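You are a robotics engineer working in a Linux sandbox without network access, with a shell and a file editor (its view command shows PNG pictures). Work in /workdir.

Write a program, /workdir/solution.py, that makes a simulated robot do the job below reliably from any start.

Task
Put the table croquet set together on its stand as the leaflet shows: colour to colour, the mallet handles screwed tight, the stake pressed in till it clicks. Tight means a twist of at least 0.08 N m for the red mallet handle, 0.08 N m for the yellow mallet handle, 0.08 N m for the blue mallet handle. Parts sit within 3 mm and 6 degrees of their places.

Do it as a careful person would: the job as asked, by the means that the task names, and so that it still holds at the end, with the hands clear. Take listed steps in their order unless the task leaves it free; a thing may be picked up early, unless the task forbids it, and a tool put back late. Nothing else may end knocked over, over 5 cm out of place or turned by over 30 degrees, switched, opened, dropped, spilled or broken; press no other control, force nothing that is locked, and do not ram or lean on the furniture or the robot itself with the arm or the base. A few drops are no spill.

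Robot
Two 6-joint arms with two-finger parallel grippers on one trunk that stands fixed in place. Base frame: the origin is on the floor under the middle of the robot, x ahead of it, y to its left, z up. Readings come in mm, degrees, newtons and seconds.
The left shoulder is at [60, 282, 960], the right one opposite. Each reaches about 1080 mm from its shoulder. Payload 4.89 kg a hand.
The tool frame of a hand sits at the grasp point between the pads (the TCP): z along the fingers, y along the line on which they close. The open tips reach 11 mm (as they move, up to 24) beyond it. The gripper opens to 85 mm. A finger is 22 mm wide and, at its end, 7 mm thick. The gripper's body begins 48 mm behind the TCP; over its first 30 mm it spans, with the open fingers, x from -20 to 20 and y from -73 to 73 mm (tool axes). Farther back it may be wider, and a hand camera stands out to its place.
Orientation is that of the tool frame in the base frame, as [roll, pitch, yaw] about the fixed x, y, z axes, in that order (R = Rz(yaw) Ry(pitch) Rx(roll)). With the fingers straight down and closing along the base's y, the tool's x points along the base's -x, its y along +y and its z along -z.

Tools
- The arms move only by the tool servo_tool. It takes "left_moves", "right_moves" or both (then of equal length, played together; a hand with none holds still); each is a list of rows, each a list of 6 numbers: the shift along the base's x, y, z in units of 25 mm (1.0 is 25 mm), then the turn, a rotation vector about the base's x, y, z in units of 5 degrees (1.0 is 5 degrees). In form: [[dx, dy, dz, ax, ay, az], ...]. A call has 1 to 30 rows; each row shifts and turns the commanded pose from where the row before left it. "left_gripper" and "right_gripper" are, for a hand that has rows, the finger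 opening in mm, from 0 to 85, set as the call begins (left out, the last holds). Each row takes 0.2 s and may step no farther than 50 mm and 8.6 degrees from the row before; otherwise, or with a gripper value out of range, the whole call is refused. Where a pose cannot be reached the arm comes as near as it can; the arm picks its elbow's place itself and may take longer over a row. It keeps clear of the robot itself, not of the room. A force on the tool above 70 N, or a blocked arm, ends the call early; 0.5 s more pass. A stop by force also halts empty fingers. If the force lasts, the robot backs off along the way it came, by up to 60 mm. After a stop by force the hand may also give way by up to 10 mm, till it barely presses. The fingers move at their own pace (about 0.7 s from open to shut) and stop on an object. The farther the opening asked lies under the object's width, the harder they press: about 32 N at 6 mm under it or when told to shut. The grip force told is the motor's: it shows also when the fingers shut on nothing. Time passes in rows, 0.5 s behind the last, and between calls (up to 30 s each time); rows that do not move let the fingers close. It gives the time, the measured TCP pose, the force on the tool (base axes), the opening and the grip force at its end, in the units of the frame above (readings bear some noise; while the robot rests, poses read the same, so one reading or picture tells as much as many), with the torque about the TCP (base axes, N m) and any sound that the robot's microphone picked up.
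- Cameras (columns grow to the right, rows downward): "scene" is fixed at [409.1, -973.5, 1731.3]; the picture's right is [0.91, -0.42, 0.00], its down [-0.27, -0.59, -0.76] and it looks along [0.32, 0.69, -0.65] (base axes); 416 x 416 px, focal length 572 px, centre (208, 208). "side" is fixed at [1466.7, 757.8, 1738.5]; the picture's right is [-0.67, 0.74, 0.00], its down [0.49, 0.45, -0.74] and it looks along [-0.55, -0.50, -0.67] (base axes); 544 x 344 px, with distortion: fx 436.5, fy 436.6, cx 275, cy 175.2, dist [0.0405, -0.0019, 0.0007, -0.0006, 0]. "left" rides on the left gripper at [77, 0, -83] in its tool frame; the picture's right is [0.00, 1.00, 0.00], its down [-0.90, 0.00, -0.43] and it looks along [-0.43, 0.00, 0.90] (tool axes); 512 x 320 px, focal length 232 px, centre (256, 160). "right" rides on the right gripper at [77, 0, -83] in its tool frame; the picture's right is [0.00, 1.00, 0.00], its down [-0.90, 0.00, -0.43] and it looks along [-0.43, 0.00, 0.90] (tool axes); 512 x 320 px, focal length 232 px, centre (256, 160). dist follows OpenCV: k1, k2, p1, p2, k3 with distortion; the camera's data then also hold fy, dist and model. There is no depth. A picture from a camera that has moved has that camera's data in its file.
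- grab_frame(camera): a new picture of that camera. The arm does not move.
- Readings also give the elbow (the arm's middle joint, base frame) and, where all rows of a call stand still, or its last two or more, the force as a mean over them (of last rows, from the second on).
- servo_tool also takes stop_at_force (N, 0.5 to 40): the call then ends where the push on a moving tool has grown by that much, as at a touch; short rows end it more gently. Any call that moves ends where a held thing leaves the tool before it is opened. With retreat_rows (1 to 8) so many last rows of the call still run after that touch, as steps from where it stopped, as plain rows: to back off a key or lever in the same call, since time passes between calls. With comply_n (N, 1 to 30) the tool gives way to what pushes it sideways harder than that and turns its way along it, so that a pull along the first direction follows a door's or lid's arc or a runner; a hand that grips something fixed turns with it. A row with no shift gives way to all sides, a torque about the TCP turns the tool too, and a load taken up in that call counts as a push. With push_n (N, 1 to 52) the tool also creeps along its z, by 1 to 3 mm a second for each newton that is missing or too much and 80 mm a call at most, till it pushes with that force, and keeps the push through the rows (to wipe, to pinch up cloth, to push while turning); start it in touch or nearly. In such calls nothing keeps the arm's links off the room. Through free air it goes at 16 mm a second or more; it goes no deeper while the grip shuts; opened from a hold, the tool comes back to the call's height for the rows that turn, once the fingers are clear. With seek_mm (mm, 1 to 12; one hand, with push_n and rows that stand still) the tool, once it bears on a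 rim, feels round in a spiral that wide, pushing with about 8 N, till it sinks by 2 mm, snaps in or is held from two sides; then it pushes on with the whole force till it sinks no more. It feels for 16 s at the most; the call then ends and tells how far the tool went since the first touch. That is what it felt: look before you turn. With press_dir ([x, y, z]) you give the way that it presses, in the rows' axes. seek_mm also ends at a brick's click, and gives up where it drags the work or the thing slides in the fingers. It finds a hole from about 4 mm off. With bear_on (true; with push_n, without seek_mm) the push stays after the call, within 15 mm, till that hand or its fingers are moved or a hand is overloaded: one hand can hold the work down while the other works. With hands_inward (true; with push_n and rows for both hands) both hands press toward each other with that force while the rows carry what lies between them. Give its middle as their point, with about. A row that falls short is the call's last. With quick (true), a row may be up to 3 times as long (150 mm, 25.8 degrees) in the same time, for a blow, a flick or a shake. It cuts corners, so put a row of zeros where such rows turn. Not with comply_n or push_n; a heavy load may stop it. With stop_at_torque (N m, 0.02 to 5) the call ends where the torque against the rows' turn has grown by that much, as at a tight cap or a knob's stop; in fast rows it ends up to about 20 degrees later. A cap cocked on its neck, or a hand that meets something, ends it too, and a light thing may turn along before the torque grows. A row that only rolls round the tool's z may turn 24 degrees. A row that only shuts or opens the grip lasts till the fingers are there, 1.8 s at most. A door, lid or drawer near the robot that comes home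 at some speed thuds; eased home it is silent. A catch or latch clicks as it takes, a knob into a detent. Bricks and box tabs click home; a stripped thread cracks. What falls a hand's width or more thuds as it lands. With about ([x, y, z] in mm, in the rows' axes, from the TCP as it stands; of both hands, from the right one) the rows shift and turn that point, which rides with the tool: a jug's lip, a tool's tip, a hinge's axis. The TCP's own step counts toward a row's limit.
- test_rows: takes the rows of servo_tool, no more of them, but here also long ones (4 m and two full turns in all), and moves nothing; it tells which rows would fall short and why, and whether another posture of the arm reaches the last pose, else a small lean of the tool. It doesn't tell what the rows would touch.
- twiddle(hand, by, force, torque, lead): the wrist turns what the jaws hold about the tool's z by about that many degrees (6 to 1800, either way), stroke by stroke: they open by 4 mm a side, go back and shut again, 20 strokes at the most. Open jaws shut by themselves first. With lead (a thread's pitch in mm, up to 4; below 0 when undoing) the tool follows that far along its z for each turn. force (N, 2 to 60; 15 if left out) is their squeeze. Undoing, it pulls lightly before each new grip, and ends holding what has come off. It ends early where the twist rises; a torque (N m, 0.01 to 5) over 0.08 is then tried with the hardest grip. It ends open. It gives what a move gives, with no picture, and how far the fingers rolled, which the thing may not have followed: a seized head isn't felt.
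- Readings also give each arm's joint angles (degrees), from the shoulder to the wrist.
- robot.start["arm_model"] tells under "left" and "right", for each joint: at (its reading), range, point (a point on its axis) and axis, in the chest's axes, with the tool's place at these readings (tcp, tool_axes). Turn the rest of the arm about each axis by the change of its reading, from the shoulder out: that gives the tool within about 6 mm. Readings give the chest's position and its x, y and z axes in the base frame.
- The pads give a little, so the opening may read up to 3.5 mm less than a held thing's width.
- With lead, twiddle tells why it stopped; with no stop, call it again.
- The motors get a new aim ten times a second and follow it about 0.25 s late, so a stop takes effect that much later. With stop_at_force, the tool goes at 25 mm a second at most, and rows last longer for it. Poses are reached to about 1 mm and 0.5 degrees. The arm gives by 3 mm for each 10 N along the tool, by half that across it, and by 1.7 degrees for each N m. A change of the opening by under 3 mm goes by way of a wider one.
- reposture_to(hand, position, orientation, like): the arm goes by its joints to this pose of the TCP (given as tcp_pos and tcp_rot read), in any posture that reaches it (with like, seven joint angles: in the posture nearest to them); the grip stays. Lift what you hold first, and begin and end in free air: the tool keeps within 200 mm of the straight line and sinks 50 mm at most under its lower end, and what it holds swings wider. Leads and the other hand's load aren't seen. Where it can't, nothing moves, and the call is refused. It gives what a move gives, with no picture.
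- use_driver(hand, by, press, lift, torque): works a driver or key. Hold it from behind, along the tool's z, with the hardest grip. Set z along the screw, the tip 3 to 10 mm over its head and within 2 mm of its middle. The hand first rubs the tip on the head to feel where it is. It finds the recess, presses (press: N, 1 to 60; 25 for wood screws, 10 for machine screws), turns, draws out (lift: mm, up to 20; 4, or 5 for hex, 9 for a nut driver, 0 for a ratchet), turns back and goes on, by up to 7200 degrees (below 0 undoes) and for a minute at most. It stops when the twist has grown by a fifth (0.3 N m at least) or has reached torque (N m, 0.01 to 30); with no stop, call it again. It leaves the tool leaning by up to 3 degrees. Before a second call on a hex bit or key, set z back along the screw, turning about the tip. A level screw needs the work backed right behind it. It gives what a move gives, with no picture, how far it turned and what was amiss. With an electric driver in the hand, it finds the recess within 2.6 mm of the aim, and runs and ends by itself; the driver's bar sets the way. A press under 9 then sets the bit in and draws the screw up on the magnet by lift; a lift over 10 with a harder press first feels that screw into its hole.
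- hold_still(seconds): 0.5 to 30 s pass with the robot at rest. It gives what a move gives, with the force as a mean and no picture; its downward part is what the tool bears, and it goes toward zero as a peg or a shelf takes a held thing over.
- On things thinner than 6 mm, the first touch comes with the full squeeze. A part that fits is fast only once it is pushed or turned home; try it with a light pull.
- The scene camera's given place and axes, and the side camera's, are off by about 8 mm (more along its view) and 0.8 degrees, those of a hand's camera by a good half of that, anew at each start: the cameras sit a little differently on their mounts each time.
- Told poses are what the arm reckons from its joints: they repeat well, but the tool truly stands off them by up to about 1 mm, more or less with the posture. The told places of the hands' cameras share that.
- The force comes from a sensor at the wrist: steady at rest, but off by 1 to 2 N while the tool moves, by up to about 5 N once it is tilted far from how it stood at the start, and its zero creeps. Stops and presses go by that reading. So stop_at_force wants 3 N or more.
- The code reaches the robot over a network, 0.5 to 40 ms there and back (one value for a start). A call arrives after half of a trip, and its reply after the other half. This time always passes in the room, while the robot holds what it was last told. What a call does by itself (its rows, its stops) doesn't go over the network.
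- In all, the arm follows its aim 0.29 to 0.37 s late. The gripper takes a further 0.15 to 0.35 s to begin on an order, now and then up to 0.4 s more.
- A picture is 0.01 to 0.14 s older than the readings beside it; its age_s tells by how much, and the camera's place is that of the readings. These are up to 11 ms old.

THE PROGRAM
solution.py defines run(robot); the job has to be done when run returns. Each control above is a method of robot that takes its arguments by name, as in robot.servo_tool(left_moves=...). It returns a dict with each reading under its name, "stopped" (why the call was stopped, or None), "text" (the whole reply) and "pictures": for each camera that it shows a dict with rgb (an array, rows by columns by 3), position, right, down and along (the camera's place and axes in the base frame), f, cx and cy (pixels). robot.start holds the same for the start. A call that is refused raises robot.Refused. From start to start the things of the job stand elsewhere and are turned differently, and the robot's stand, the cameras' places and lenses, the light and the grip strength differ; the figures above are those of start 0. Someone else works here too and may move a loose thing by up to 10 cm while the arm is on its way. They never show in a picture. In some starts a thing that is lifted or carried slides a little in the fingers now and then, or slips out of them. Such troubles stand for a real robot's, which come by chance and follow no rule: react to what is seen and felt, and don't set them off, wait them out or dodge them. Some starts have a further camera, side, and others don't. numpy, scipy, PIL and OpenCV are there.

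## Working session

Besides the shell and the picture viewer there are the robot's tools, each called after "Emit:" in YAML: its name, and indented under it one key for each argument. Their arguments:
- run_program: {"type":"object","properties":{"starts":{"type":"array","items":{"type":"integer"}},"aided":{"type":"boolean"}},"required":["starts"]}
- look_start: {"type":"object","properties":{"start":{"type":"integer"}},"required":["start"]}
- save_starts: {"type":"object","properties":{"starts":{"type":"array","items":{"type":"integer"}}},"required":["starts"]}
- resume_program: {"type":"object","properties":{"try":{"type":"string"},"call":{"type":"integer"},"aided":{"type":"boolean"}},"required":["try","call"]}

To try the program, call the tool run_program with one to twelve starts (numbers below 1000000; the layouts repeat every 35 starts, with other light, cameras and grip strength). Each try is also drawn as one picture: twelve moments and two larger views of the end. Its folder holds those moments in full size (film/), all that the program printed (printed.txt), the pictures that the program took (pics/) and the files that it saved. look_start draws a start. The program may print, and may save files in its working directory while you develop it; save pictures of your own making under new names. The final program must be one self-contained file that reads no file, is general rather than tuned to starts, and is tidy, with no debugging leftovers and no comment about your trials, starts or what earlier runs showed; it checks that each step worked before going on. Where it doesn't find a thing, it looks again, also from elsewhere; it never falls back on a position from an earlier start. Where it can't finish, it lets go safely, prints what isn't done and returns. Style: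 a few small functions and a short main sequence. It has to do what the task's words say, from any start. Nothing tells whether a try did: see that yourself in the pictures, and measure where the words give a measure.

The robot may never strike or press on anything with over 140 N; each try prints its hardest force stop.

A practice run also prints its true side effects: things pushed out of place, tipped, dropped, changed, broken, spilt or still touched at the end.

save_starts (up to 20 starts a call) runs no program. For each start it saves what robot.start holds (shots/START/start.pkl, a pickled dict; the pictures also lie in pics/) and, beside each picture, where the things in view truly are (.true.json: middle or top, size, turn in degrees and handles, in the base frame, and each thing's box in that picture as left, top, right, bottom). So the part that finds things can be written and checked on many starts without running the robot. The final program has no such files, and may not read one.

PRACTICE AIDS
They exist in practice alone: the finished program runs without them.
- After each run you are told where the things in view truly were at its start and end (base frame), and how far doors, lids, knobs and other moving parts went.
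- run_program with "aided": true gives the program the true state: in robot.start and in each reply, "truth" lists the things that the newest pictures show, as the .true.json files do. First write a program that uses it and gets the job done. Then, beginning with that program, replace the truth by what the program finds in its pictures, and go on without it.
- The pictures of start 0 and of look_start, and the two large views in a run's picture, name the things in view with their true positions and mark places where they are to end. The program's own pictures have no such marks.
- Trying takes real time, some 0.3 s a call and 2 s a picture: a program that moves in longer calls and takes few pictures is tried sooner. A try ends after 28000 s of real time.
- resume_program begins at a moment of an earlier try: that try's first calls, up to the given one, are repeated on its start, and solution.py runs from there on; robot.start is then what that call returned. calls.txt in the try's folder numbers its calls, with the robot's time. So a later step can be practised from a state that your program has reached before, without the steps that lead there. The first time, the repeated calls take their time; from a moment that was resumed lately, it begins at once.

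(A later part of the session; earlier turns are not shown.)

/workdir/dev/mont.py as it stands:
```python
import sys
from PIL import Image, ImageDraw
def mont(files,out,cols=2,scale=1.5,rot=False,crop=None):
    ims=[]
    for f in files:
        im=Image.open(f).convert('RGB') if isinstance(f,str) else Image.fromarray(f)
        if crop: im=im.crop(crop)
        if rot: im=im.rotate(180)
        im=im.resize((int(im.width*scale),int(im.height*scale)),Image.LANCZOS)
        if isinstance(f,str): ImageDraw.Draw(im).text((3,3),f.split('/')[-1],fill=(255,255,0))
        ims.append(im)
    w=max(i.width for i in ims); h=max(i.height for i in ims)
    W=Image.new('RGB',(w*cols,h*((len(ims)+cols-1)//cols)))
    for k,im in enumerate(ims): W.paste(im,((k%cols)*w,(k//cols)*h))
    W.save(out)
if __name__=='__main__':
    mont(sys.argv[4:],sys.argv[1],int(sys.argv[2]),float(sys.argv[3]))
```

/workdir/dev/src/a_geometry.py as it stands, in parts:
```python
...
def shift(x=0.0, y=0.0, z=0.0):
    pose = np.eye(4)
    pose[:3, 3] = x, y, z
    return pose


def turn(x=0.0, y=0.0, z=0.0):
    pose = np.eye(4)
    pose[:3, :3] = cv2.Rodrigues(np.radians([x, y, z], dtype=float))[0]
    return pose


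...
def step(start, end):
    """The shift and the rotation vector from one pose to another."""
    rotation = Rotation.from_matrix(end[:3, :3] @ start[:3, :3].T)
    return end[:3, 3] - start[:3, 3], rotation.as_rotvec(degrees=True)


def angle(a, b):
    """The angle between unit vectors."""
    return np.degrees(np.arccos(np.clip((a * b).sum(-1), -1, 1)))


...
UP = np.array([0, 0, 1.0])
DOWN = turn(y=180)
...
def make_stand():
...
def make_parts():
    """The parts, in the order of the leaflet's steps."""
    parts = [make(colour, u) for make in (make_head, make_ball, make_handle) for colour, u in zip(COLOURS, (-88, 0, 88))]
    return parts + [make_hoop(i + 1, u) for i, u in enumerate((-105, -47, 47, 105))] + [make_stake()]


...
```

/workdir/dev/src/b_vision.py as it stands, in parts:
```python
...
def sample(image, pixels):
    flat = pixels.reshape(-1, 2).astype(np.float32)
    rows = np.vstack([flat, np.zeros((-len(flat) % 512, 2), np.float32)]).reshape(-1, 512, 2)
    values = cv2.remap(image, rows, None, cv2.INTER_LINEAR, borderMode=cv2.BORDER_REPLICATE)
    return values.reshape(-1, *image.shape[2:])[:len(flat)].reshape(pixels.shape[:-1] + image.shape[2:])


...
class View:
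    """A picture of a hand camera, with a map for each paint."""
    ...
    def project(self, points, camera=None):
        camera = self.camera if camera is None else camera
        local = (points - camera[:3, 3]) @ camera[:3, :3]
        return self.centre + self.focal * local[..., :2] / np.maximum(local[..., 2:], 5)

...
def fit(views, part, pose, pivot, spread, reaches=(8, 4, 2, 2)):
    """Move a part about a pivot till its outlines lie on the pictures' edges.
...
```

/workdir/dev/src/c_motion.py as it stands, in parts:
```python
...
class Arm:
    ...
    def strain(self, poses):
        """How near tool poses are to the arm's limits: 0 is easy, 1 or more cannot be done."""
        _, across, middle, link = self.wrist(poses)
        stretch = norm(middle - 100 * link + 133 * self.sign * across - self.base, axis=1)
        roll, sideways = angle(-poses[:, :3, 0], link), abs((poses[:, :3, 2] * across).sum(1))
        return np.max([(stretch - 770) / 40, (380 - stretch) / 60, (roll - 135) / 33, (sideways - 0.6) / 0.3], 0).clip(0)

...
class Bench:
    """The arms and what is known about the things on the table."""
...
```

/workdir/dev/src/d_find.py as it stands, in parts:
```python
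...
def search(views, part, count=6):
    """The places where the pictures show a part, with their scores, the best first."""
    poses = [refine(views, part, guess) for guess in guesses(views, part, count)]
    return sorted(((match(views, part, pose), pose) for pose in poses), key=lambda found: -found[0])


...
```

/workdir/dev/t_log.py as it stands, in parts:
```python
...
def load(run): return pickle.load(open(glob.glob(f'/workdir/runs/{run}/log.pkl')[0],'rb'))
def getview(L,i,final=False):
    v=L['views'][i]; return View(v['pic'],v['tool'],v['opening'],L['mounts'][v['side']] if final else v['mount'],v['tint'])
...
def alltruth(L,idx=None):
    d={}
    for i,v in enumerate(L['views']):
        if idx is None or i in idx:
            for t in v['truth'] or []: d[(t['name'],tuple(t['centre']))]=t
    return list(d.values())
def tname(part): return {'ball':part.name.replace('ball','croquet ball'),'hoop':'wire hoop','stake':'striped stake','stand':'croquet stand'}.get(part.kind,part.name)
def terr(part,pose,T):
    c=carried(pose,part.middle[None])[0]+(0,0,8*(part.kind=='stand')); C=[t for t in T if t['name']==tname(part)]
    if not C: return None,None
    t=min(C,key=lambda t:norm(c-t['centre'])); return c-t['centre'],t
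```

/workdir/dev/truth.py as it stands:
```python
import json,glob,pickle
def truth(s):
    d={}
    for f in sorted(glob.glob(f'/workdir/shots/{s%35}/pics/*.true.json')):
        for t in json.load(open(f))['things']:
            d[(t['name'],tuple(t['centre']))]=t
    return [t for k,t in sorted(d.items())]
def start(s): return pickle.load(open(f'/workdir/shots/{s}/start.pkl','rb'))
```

View /workdir/v/a.png

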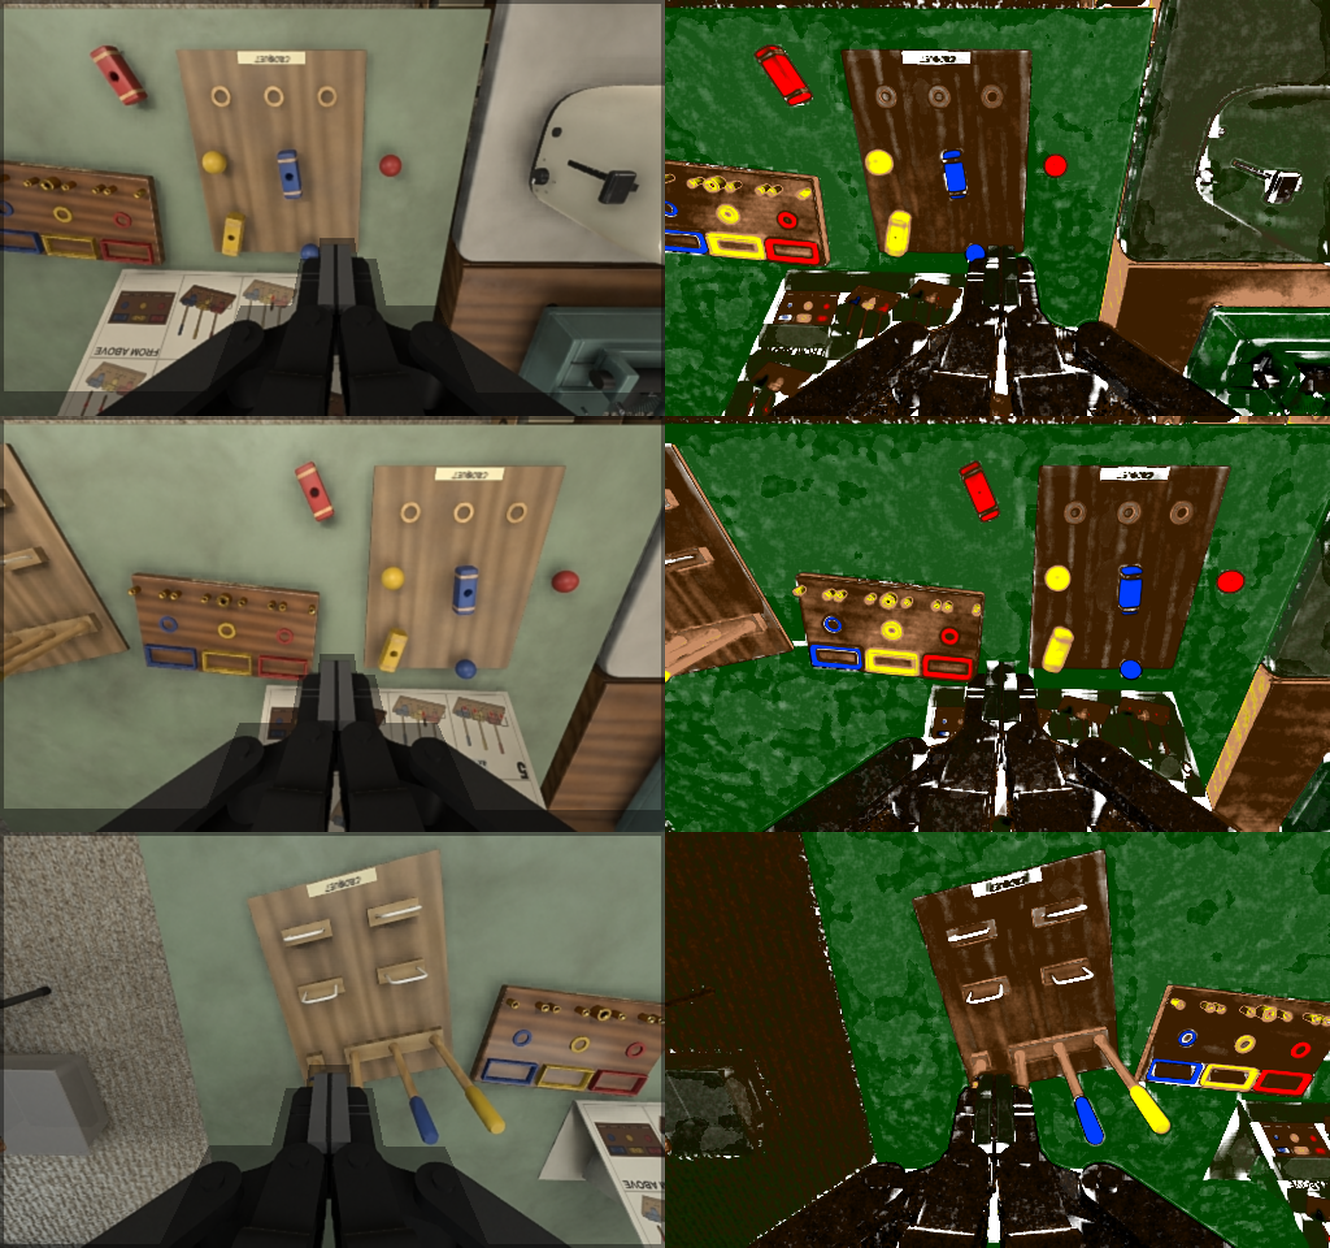

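```bash
cd /workdir/dev; cat > t2.py <<'EOF'
from t_log import *
for s in sys.argv[1:]:
    L=load(f'020_start{s}'); V=[getview(L,i,True) for i in range(4)]; T=alltruth(L); t0=time.time()
    print('start',s)
    for part in make_parts():
        if part.kind=='hoop' and part.name!='hoop 1': continue
        F=search(V,part,10 if part.kind=='hoop' else 5)
        out=[]
        for sc,p in F[:6 if part.kind=='hoop' else 4]:
            e,t=terr(part,p,T); out.append('%.2f %s'%(sc,('(%.0f %.0f %.0f t%.0f)'%(*e,angle(p[:3,2],UP)) if norm(e)<12 else 'X[%d,%d]'%tuple(p[:2,3]))))
        print('  %-20s'%part.name,' | '.join(out))
    print('  time',round(time.time()-t0,1))
EOF
python3 t2.py 3 17 33
```

```text
start 3
  red mallet head      0.57 (-0 1 -3 t4) | 0.56 (1 2 -3 t4) | 0.53 (-2 0 -1 t7) | 0.24 X[846,354]
  yellow mallet head   0.65 (0 0 -2 t12) | 0.31 X[1020,-475] | 0.29 X[600,208] | 0.29 X[611,205]
  blue mallet head     0.59 (2 -0 -2 t1) | 0.41 (-8 5 -1 t3) | 0.28 X[854,42] | 0.20 X[862,233]
  red ball             0.92 (1 -1 -1 t0) | 0.59 X[852,356] | 0.57 X[857,357] | 0.51 X[846,354]
  yellow ball          0.77 (1 -0 -3 t0) | 0.52 X[1024,-479] | 0.45 X[609,218] | 0.35 X[602,198]
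  blue ball            0.89 (2 0 -2 t0) | 0.89 (1 0 -1 t0) | 0.60 X[849,45] | 0.57 X[847,46]
  red mallet handle    0.79 (-0 -1 3 t0) | 0.74 (-0 -1 -3 t1) | 0.46 X[827,-356] | 0.41 X[826,-410]
  yellow mallet handle 0.76 (2 -3 -0 t1) | 0.57 X[873,-309] | 0.37 X[503,67] | 0.34 X[542,43]
  blue mallet handle   0.83 (1 -3 1 t1) | 0.83 (-0 -2 2 t0) | 0.57 X[850,-340] | 0.53 X[839,-325]
  hoop 1               0.81 (1 -6 2 t3) | 0.70 (2 -2 1 t5) | 0.52 (4 2 -2 t6) | 0.51 X[679,-428] | 0.49 (-0 -2 0 t0) | 0.46 X[628,-371]
  stake                0.32 (-0 -2 2 t0) | 0.23 X[793,-60] | 0.22 X[804,-94] | 0.20 X[787,-46]
  time 7.4
start 17
  red mallet head      0.61 (-1 -1 -2 t4) | 0.33 X[669,180] | 0.29 X[642,169] | 0.29 X[768,525]
  yellow mallet head   0.71 (0 -1 -1 t1) | 0.70 (-0 -1 -1 t1) | 0.69 (-0 -1 -1 t0) | 0.68 (-1 -1 -0 t1)
  blue mallet head     0.58 (0 -0 -1 t2) | 0.49 X[994,-370] | 0.48 X[1000,-376] | 0.36 X[783,377]
  red ball             0.97 (0 -0 1 t0) | 0.49 X[662,177] | 0.48 X[648,172] | 0.34 X[1058,-517]
  yellow ball          0.71 (1 -1 -1 t0) | 0.69 (-1 -0 2 t0) | 0.63 X[902,286] | 0.62 X[893,286]
  blue ball            0.83 (5 2 -5 t0) | 0.51 X[1027,-401] | 0.47 X[784,387] | 0.44 X[1031,-405]
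  red mallet handle    0.81 (1 -3 0 t1) | 0.80 (1 -3 1 t0) | 0.44 X[930,-62] | 0.43 X[931,-58]
  yellow mallet handle 0.79 (1 -2 2 t0) | 0.31 X[1038,227] | 0.23 X[876,-130] | 0.17 X[903,-135]
  blue mallet handle   0.77 (-0 -2 2 t0) | 0.41 X[949,110] | 0.41 X[949,105] | 0.34 X[950,117]
  hoop 1               0.73 (1 -2 4 t4) | 0.68 (-1 -2 3 t1) | 0.59 (-5 -0 5 t6) | 0.57 X[628,359] | 0.54 (-3 -3 3 t5) | 0.45 X[634,376]
  stake                0.48 (-1 -2 1 t1) | 0.43 X[874,-346] | 0.24 X[920,-18] | 0.14 X[875,0]
  time 8.9
start 33
  red mallet head      0.48 (-1 -2 1 t3) | 0.48 (-2 -2 1 t3) | 0.30 X[673,152] | 0.27 X[674,152]
  yellow mallet head   0.69 (0 0 -1 t6) | 0.50 X[679,371] | 0.44 X[678,372] | 0.31 X[676,385]
  blue mallet head     0.48 (-3 -2 -3 t6) | 0.29 X[613,217] | 0.28 X[625,317] | 0.26 X[612,207]
  red ball             0.84 (-1 -1 0 t0) | 0.84 (-1 -2 -1 t0) | 0.56 X[911,140] | 0.55 X[909,140]
  yellow ball          0.71 (-2 -1 3 t0) | 0.71 (-2 -2 1 t0) | 0.52 X[682,363] | 0.40 X[678,379]
  blue ball            0.75 (-3 -2 -3 t0) | 0.65 (-1 -0 1 t0) | 0.38 X[618,213] | 0.37 X[613,215]
  red mallet handle    0.74 (8 -2 -2 t1) | 0.42 X[835,-408] | 0.30 X[758,8] | 0.30 X[749,16]
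  yellow mallet handle 0.71 (6 -0 -1 t3) | 0.70 (6 -0 1 t1) | 0.56 X[879,-307] | 0.21 X[816,-225]
  blue mallet handle   0.72 (7 -1 1 t1) | 0.43 X[830,-305] | 0.42 X[847,-325] | 0.23 X[774,-172]
  hoop 1               0.40 (6 -3 0 t5) | 0.39 (7 -6 1 t9) | 0.35 X[769,-447] | 0.35 X[636,-371] | 0.33 X[634,-359] | 0.32 (12 -1 -3 t10)
  stake                0.25 X[717,-40] | 0.21 X[754,-29] | 0.20 X[809,-45] | 0.18 X[757,-32]
  time 8.0
```

```bash
cd /workdir/dev; cat > t3.py <<'EOF'
from t_log import *
from truth import truth,start
L=load('020_start17'); v=getview(L,0,True); camrel=inv(v.tool)@v.camera
class R: start=start(0)
b=Bench(R)
pts=[]
for s in range(35):
    for t in truth(s):
        if 'board' in t['name']: continue
        c=np.array(t['centre']); 
        if 'handle' in t['name']: c[2]=925
        if 'stake' in t['name']: c[2]=830
        if 'hoop' in t['name']: c[2]=810
        pts.append((t['name'].split()[-1],c))
K=np.array([k for k,c in pts]); P=np.array([c for k,c in pts])
G=np.array([[x,y,750] for x in range(600,1020,20) for y in range(-560,640,20)],float)
er=cv2.erode(v.open,np.ones((21,21),np.uint8))
def vis(post,P):
    x,y,z,yaw=post; T=shift(x,y,z)@turn(z=yaw)@DOWN
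    return sample(er,v.project(P,T@camrel))>.5
def ev(posts):
    n=sum(vis(p,P).astype(int) for p in posts); g=sum(vis(p,G).astype(int) for p in posts)
    st=[float((b.left if p[1]>0 else b.right).strain((shift(*p[:3])@turn(z=p[3])@DOWN)[None])[0].round(1)) for p in posts]
    print(posts,'strain',st,'\n   ',{k:(int((n[K==k]==0).sum()),int((n[K==k]==1).sum())) for k in sorted(set(K))},'grid',(g==0).mean().round(3),(g==1).mean().round(3))
ev([(720,450,1090,0),(720,200,1090,0),(720,-50,1090,0),(720,-330,1090,0)])
ev([(720,480,1090,0),(800,300,1090,0),(720,100,1090,0),(720,-100,1090,0),(820,-300,1090,0),(720,-450,1090,0)])
ev([(780,480,1090,-90),(780,150,1090,90),(780,-100,1090,-90),(780,-400,1090,90)])
ev([(780,450,1090,-90),(720,300,1090,0),(770,60,1090,90),(770,-60,1090,-90),(720,-250,1090,0),(780,-430,1090,90)])
ev([(780,450,1090,-70),(740,150,1090,50),(740,-100,1090,-50),(800,-430,1090,70)])
ev([(780,450,1090,-80),(740,400,1090,0),(750,100,1090,60),(750,-100,1090,-70),(800,-280,1090,0),(780,-430,1090,80)])
EOF
python3 t3.py
```

```text
[(720, 450, 1090, 0), (720, 200, 1090, 0), (720, -50, 1090, 0), (720, -330, 1090, 0)] strain [0.0, 0.0, 0.0, 0.0] 
    {'ball': (0, 4), 'handle': (2, 78), 'head': (0, 4), 'hoop': (0, 4), 'stake': (0, 22), 'stand': (0, 0)} grid 0.0 0.085
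[(720, 480, 1090, 0), (800, 300, 1090, 0), (720, 100, 1090, 0), (720, -100, 1090, 0), (820, -300, 1090, 0), (720, -450, 1090, 0)] strain [0.0, 0.0, 0.0, 0.0, 0.0, 0.0] 
    {'ball': (0, 3), 'handle': (0, 5), 'head': (0, 5), 'hoop': (0, 0), 'stake': (0, 0), 'stand': (0, 0)} grid 0.0 0.035
[(780, 480, 1090, -90), (780, 150, 1090, 90), (780, -100, 1090, -90), (780, -400, 1090, 90)] strain [0.0, 0.0, 0.1, 0.0] 
    {'ball': (4, 66), 'handle': (14, 86), 'head': (4, 69), 'hoop': (16, 93), 'stake': (0, 32), 'stand': (0, 33)} grid 0.054 0.662
[(780, 450, 1090, -90), (720, 300, 1090, 0), (770, 60, 1090, 90), (770, -60, 1090, -90), (720, -250, 1090, 0), (780, -430, 1090, 90)] strain [0.0, 0.0, 0.2, 0.2, 0.0, 0.0] 
    {'ball': (0, 11), 'handle': (38, 47), 'head': (0, 18), 'hoop': (0, 43), 'stake': (0, 3), 'stand': (0, 0)} grid 0.0 0.072
[(780, 450, 1090, -70), (740, 150, 1090, 50), (740, -100, 1090, -50), (800, -430, 1090, 70)] strain [0.0, 0.0, 0.0, 0.0] 
    {'ball': (6, 38), 'handle': (87, 18), 'head': (10, 33), 'hoop': (4, 16), 'stake': (7, 28), 'stand': (0, 5)} grid 0.04 0.385
[(780, 450, 1090, -80), (740, 400, 1090, 0), (750, 100, 1090, 60), (750, -100, 1090, -70), (800, -280, 1090, 0), (780, -430, 1090, 80)] strain [0.0, 0.0, 0.0, 0.0, 0.0, 0.0] 
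    {'ball': (0, 13), 'handle': (27, 34), 'head': (0, 17), 'hoop': (0, 12), 'stake': (0, 1), 'stand': (0, 0)} grid 0.002 0.108
```

```bash
cd /workdir/dev; cat > t4.py <<'EOF'
from t_log import *
st=make_stand()
def raw(L,i,m=np.eye(4)):
    v=L['views'][i]; return View(v['pic'],v['tool'],v['opening'],m,v['tint'])
def tpose(part,t): return shift(*t['centre'])@turn(z=t['yaw'])@shift(*-part.middle)
for s in (3,8,14,17,23,33):
    L=load(f'020_start{s}'); T=alltruth(L); t=[t for t in T if 'stand' in t['name']][0]; P0=shift(*t['centre'][:2],740)@turn(z=t['yaw'])
    for side,far,near in (('right',[2,3],[4,5,6]),('left',[0,1],[7,8,9])):
        for name,idx in (('near',near),('all',far+near),('2+far',far+near[::2])):
            V=[raw(L,i) for i in idx]
            p,m=fit(V,st,P0,P0,(9,9,0,0,0,3,5,5,5,.7,.7,.7),(14,8,4,2,2))
            V=[raw(L,i,m) for i in far]; E=[]
            for part in make_parts():
                if part.kind!=('handle' if side=='right' else 'ball'): continue
                tt=[t for t in T if t['name']==tname(part)][0]; q=tpose(part,tt)
                q2=fit(V,part,q,shift(*tt['centre']),(6,6,0,0,0,0))[0]; E.append((q2-q)[:2,3])
            print(s,side,'%-6s'%name,'stand err',(p-P0)[:2,3],'mount',m[:3,3],np.round(step(np.eye(4),m)[1],2).tolist(),'parts',np.array(E).ravel())
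EOF
python3 t4.py
```

```text
3 right near   stand err [ 0.6 -1.5] mount [ 0.2  0.  -7.3] [0.16, -0.26, -0.18] parts [ 0.2 -1.9  1.  -2.9  1.  -3.2]
3 right all    stand err [ 0.6 -1.5] mount [-0.2  1.2 -7.2] [0.4, -0.18, -0.12] parts [-0.4 -1.8  0.3 -2.5 -0.2 -2.2]
3 right 2+far  stand err [ 0.6 -1.6] mount [-0.   1.4 -7.4] [0.43, -0.21, -0.12] parts [-0.6 -1.7  0.2 -2.5 -0.1 -2.5]
3 left near   stand err [-0.5  0.3] mount [-1.7 -1.8 -2.5] [-0.31, -0.19, 0.21] parts [ 0.2  0.7 -0.1  1.3 -0.   1. ]
3 left all    stand err [-0.5  0.3] mount [-1.3 -1.7 -2.5] [-0.29, -0.28, 0.35] parts [-0.8  0.6 -0.7  1.1 -0.4  0.6]
3 left 2+far  stand err [-0.4  0.3] mount [-1.6 -1.2 -2.4] [-0.2, -0.23, 0.31] parts [-0.7  0.6 -0.9  1.2 -0.6  0.7]
8 right near   stand err [0.5 1.7] mount [-1.3 -2.7  2.7] [0.12, -0.34, -0.07] parts [-0.1 -0.8 -0.   0.  -0.3 -0. ]
8 right all    stand err [0.5 1.7] mount [-2.2 -2.6  2.7] [0.15, -0.14, -0.15] parts [ 0.   0.3 -0.   0.7  0.   0.6]
8 right 2+far  stand err [0.5 1.7] mount [-2.2 -2.7  2.6] [0.11, -0.14, -0.2] parts [0.4 0.2 0.  0.8 0.2 0.7]
8 left near   stand err [0.8 1. ] mount [ 1.  -1.6  2.2] [0.02, -0.5, -0.05] parts [1.1 0.8 1.8 1.1 0.6 0.3]
8 left all    stand err [0.8 1. ] mount [ 1.2 -0.9  2.3] [0.18, -0.56, 0.16] parts [0.  1.3 0.5 1.3 1.  1. ]
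8 left 2+far  stand err [0.8 1. ] mount [ 1.4 -0.3  2.3] [0.3, -0.58, 0.12] parts [-0.1  1.2  0.4  1.1  0.6  1.1]
14 right near   stand err [-0.3  0.9] mount [ 3.7 -2.6 -1.4] [0.09, 0.02, -0.08] parts [ 0.6  1.1 -0.4  1.  -0.3  1.5]
14 right all    stand err [-0.2  0.8] mount [ 4.  -2.4 -1.4] [0.14, -0.07, 0.1] parts [ 0.2  0.2  0.   0.1 -0.2  0.5]
14 right 2+far  stand err [-0.2  0.8] mount [ 4.  -3.1 -1.2] [0.02, -0.05, 0.06] parts [0.3 0.4 0.2 0.4 0.  0.8]
14 left near   stand err [-0.4  0.4] mount [1.4 3.2 5.5] [0.08, 0.09, -0.19] parts [ 1.1 -0.9 -2.1 -0.2  2.  -1.8]
14 left all    stand err [-0.3  0.5] mount [0.3 4.5 5.6] [0.38, 0.38, -0.59] parts [-0.5  0.8 -0.  -0.4 -1.8 -0.2]
14 left 2+far  stand err [-0.3  0.4] mount [0.3 4.6 5.6] [0.41, 0.39, -0.62] parts [-0.7  0.9  0.  -0.5 -2.1 -0.2]
17 right near   stand err [ 1.  -0.2] mount [ 1.5  2.6 13. ] [-0.02, -0.26, 0.01] parts [ 1.1 -3.   1.1 -1.8  0.1 -1.3]
17 right all    stand err [ 1.1 -0.3] mount [ 0.3  2.5 13. ] [-0.03, 0.02, -0.19] parts [ 2.  -1.8  0.9 -0.7  0.7 -0.2]
17 right 2+far  stand err [ 1.1 -0.2] mount [ 0.1  2.4 12.8] [-0.07, 0.04, -0.22] parts [ 2.2 -2.   0.9 -0.8  0.7 -0.3]
17 left near   stand err [-0.5  0. ] mount [-1.5  1.9 -0.8] [0.5, -0.11, -0.01] parts [ 0.5  0.6 -0.6 -0.5 -0.   0. ]
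17 left all    stand err [-0.5  0. ] mount [-1.6  1.8 -0.9] [0.49, -0.06, -0.16] parts [-0.1  0.6 -0.2 -0.4 -0.3  0.5]
17 left 2+far  stand err [-0.5  0.1] mount [-1.7  1.9 -0.8] [0.48, -0.04, -0.13] parts [ 0.2  0.8 -0.  -0.3  0.   0.6]
23 right near   stand err [-0.7  1.1] mount [-2.8 -0.5  1.9] [0.07, -0.24, 0.1] parts [-0.1 -0.  -0.3  1.  -1.   0.4]
23 right all    stand err [-0.7  1.1] mount [-2.4 -0.5  1.9] [0.06, -0.32, 0.06] parts [ 0.2 -0.4 -0.3  1.  -1.   0.5]
23 right 2+far  stand err [-0.7  1.1] mount [-2.5 -0.8  1.9] [0.0, -0.31, 0.02] parts [ 0.3 -0.3 -0.3  1.1 -0.9  0.5]
23 left near   stand err [-0.3  0.7] mount [-0.5 -0.4  5.3] [-0.52, 0.01, 0.01] parts [ 0.3 -0.1 -0.1 -0.3  0.2 -0.2]
23 left all    stand err [-0.3  0.7] mount [-0.4 -0.6  5.3] [-0.55, -0.03, 0.15] parts [ 0.6  0.3 -0.2 -0.5  0.2 -0.3]
23 left 2+far  stand err [-0.3  0.6] mount [-0.3 -0.6  5.4] [-0.54, -0.05, 0.13] parts [ 0.5  0.1 -0.3 -0.5  0.1 -0.3]
33 right near   stand err [ 0.6 -1.1] mount [-1.9 -5.3 -3.9] [-0.63, -0.14, -0.09] parts [ 8.1 -2.1  5.1 -0.4  6.3 -0.9]
33 right all    stand err [ 0.6 -1. ] mount [-1.5 -3.  -3.9] [-0.09, -0.31, 0.56] parts [ 1.8 -1.9  1.7 -2.   1.6 -1.7]
33 right 2+far  stand err [ 0.4 -0.8] mount [-2.  -2.3 -4.1] [0.02, -0.25, 0.58] parts [ 1.6 -1.9  1.5 -2.   1.4 -1.7]
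33 left near   stand err [-0.6 -0.4] mount [-2.  -4.5 -3.2] [-0.83, -0.49, -0.11] parts [-1.6 -1.  -1.3 -2.7 -0.7 -0.3]
33 left all    stand err [-0.6 -0.4] mount [-3.7 -4.1 -3.1] [-0.74, -0.1, -0.28] parts [-0.8  0.1 -1.1 -0.4 -0.9  0.2]
33 left 2+far  stand err [-0.5 -0.4] mount [-4.1 -4.  -3.2] [-0.73, -0.05, -0.29] parts [-0.8  0.1 -1.2 -0.3 -1.   0.1]
```

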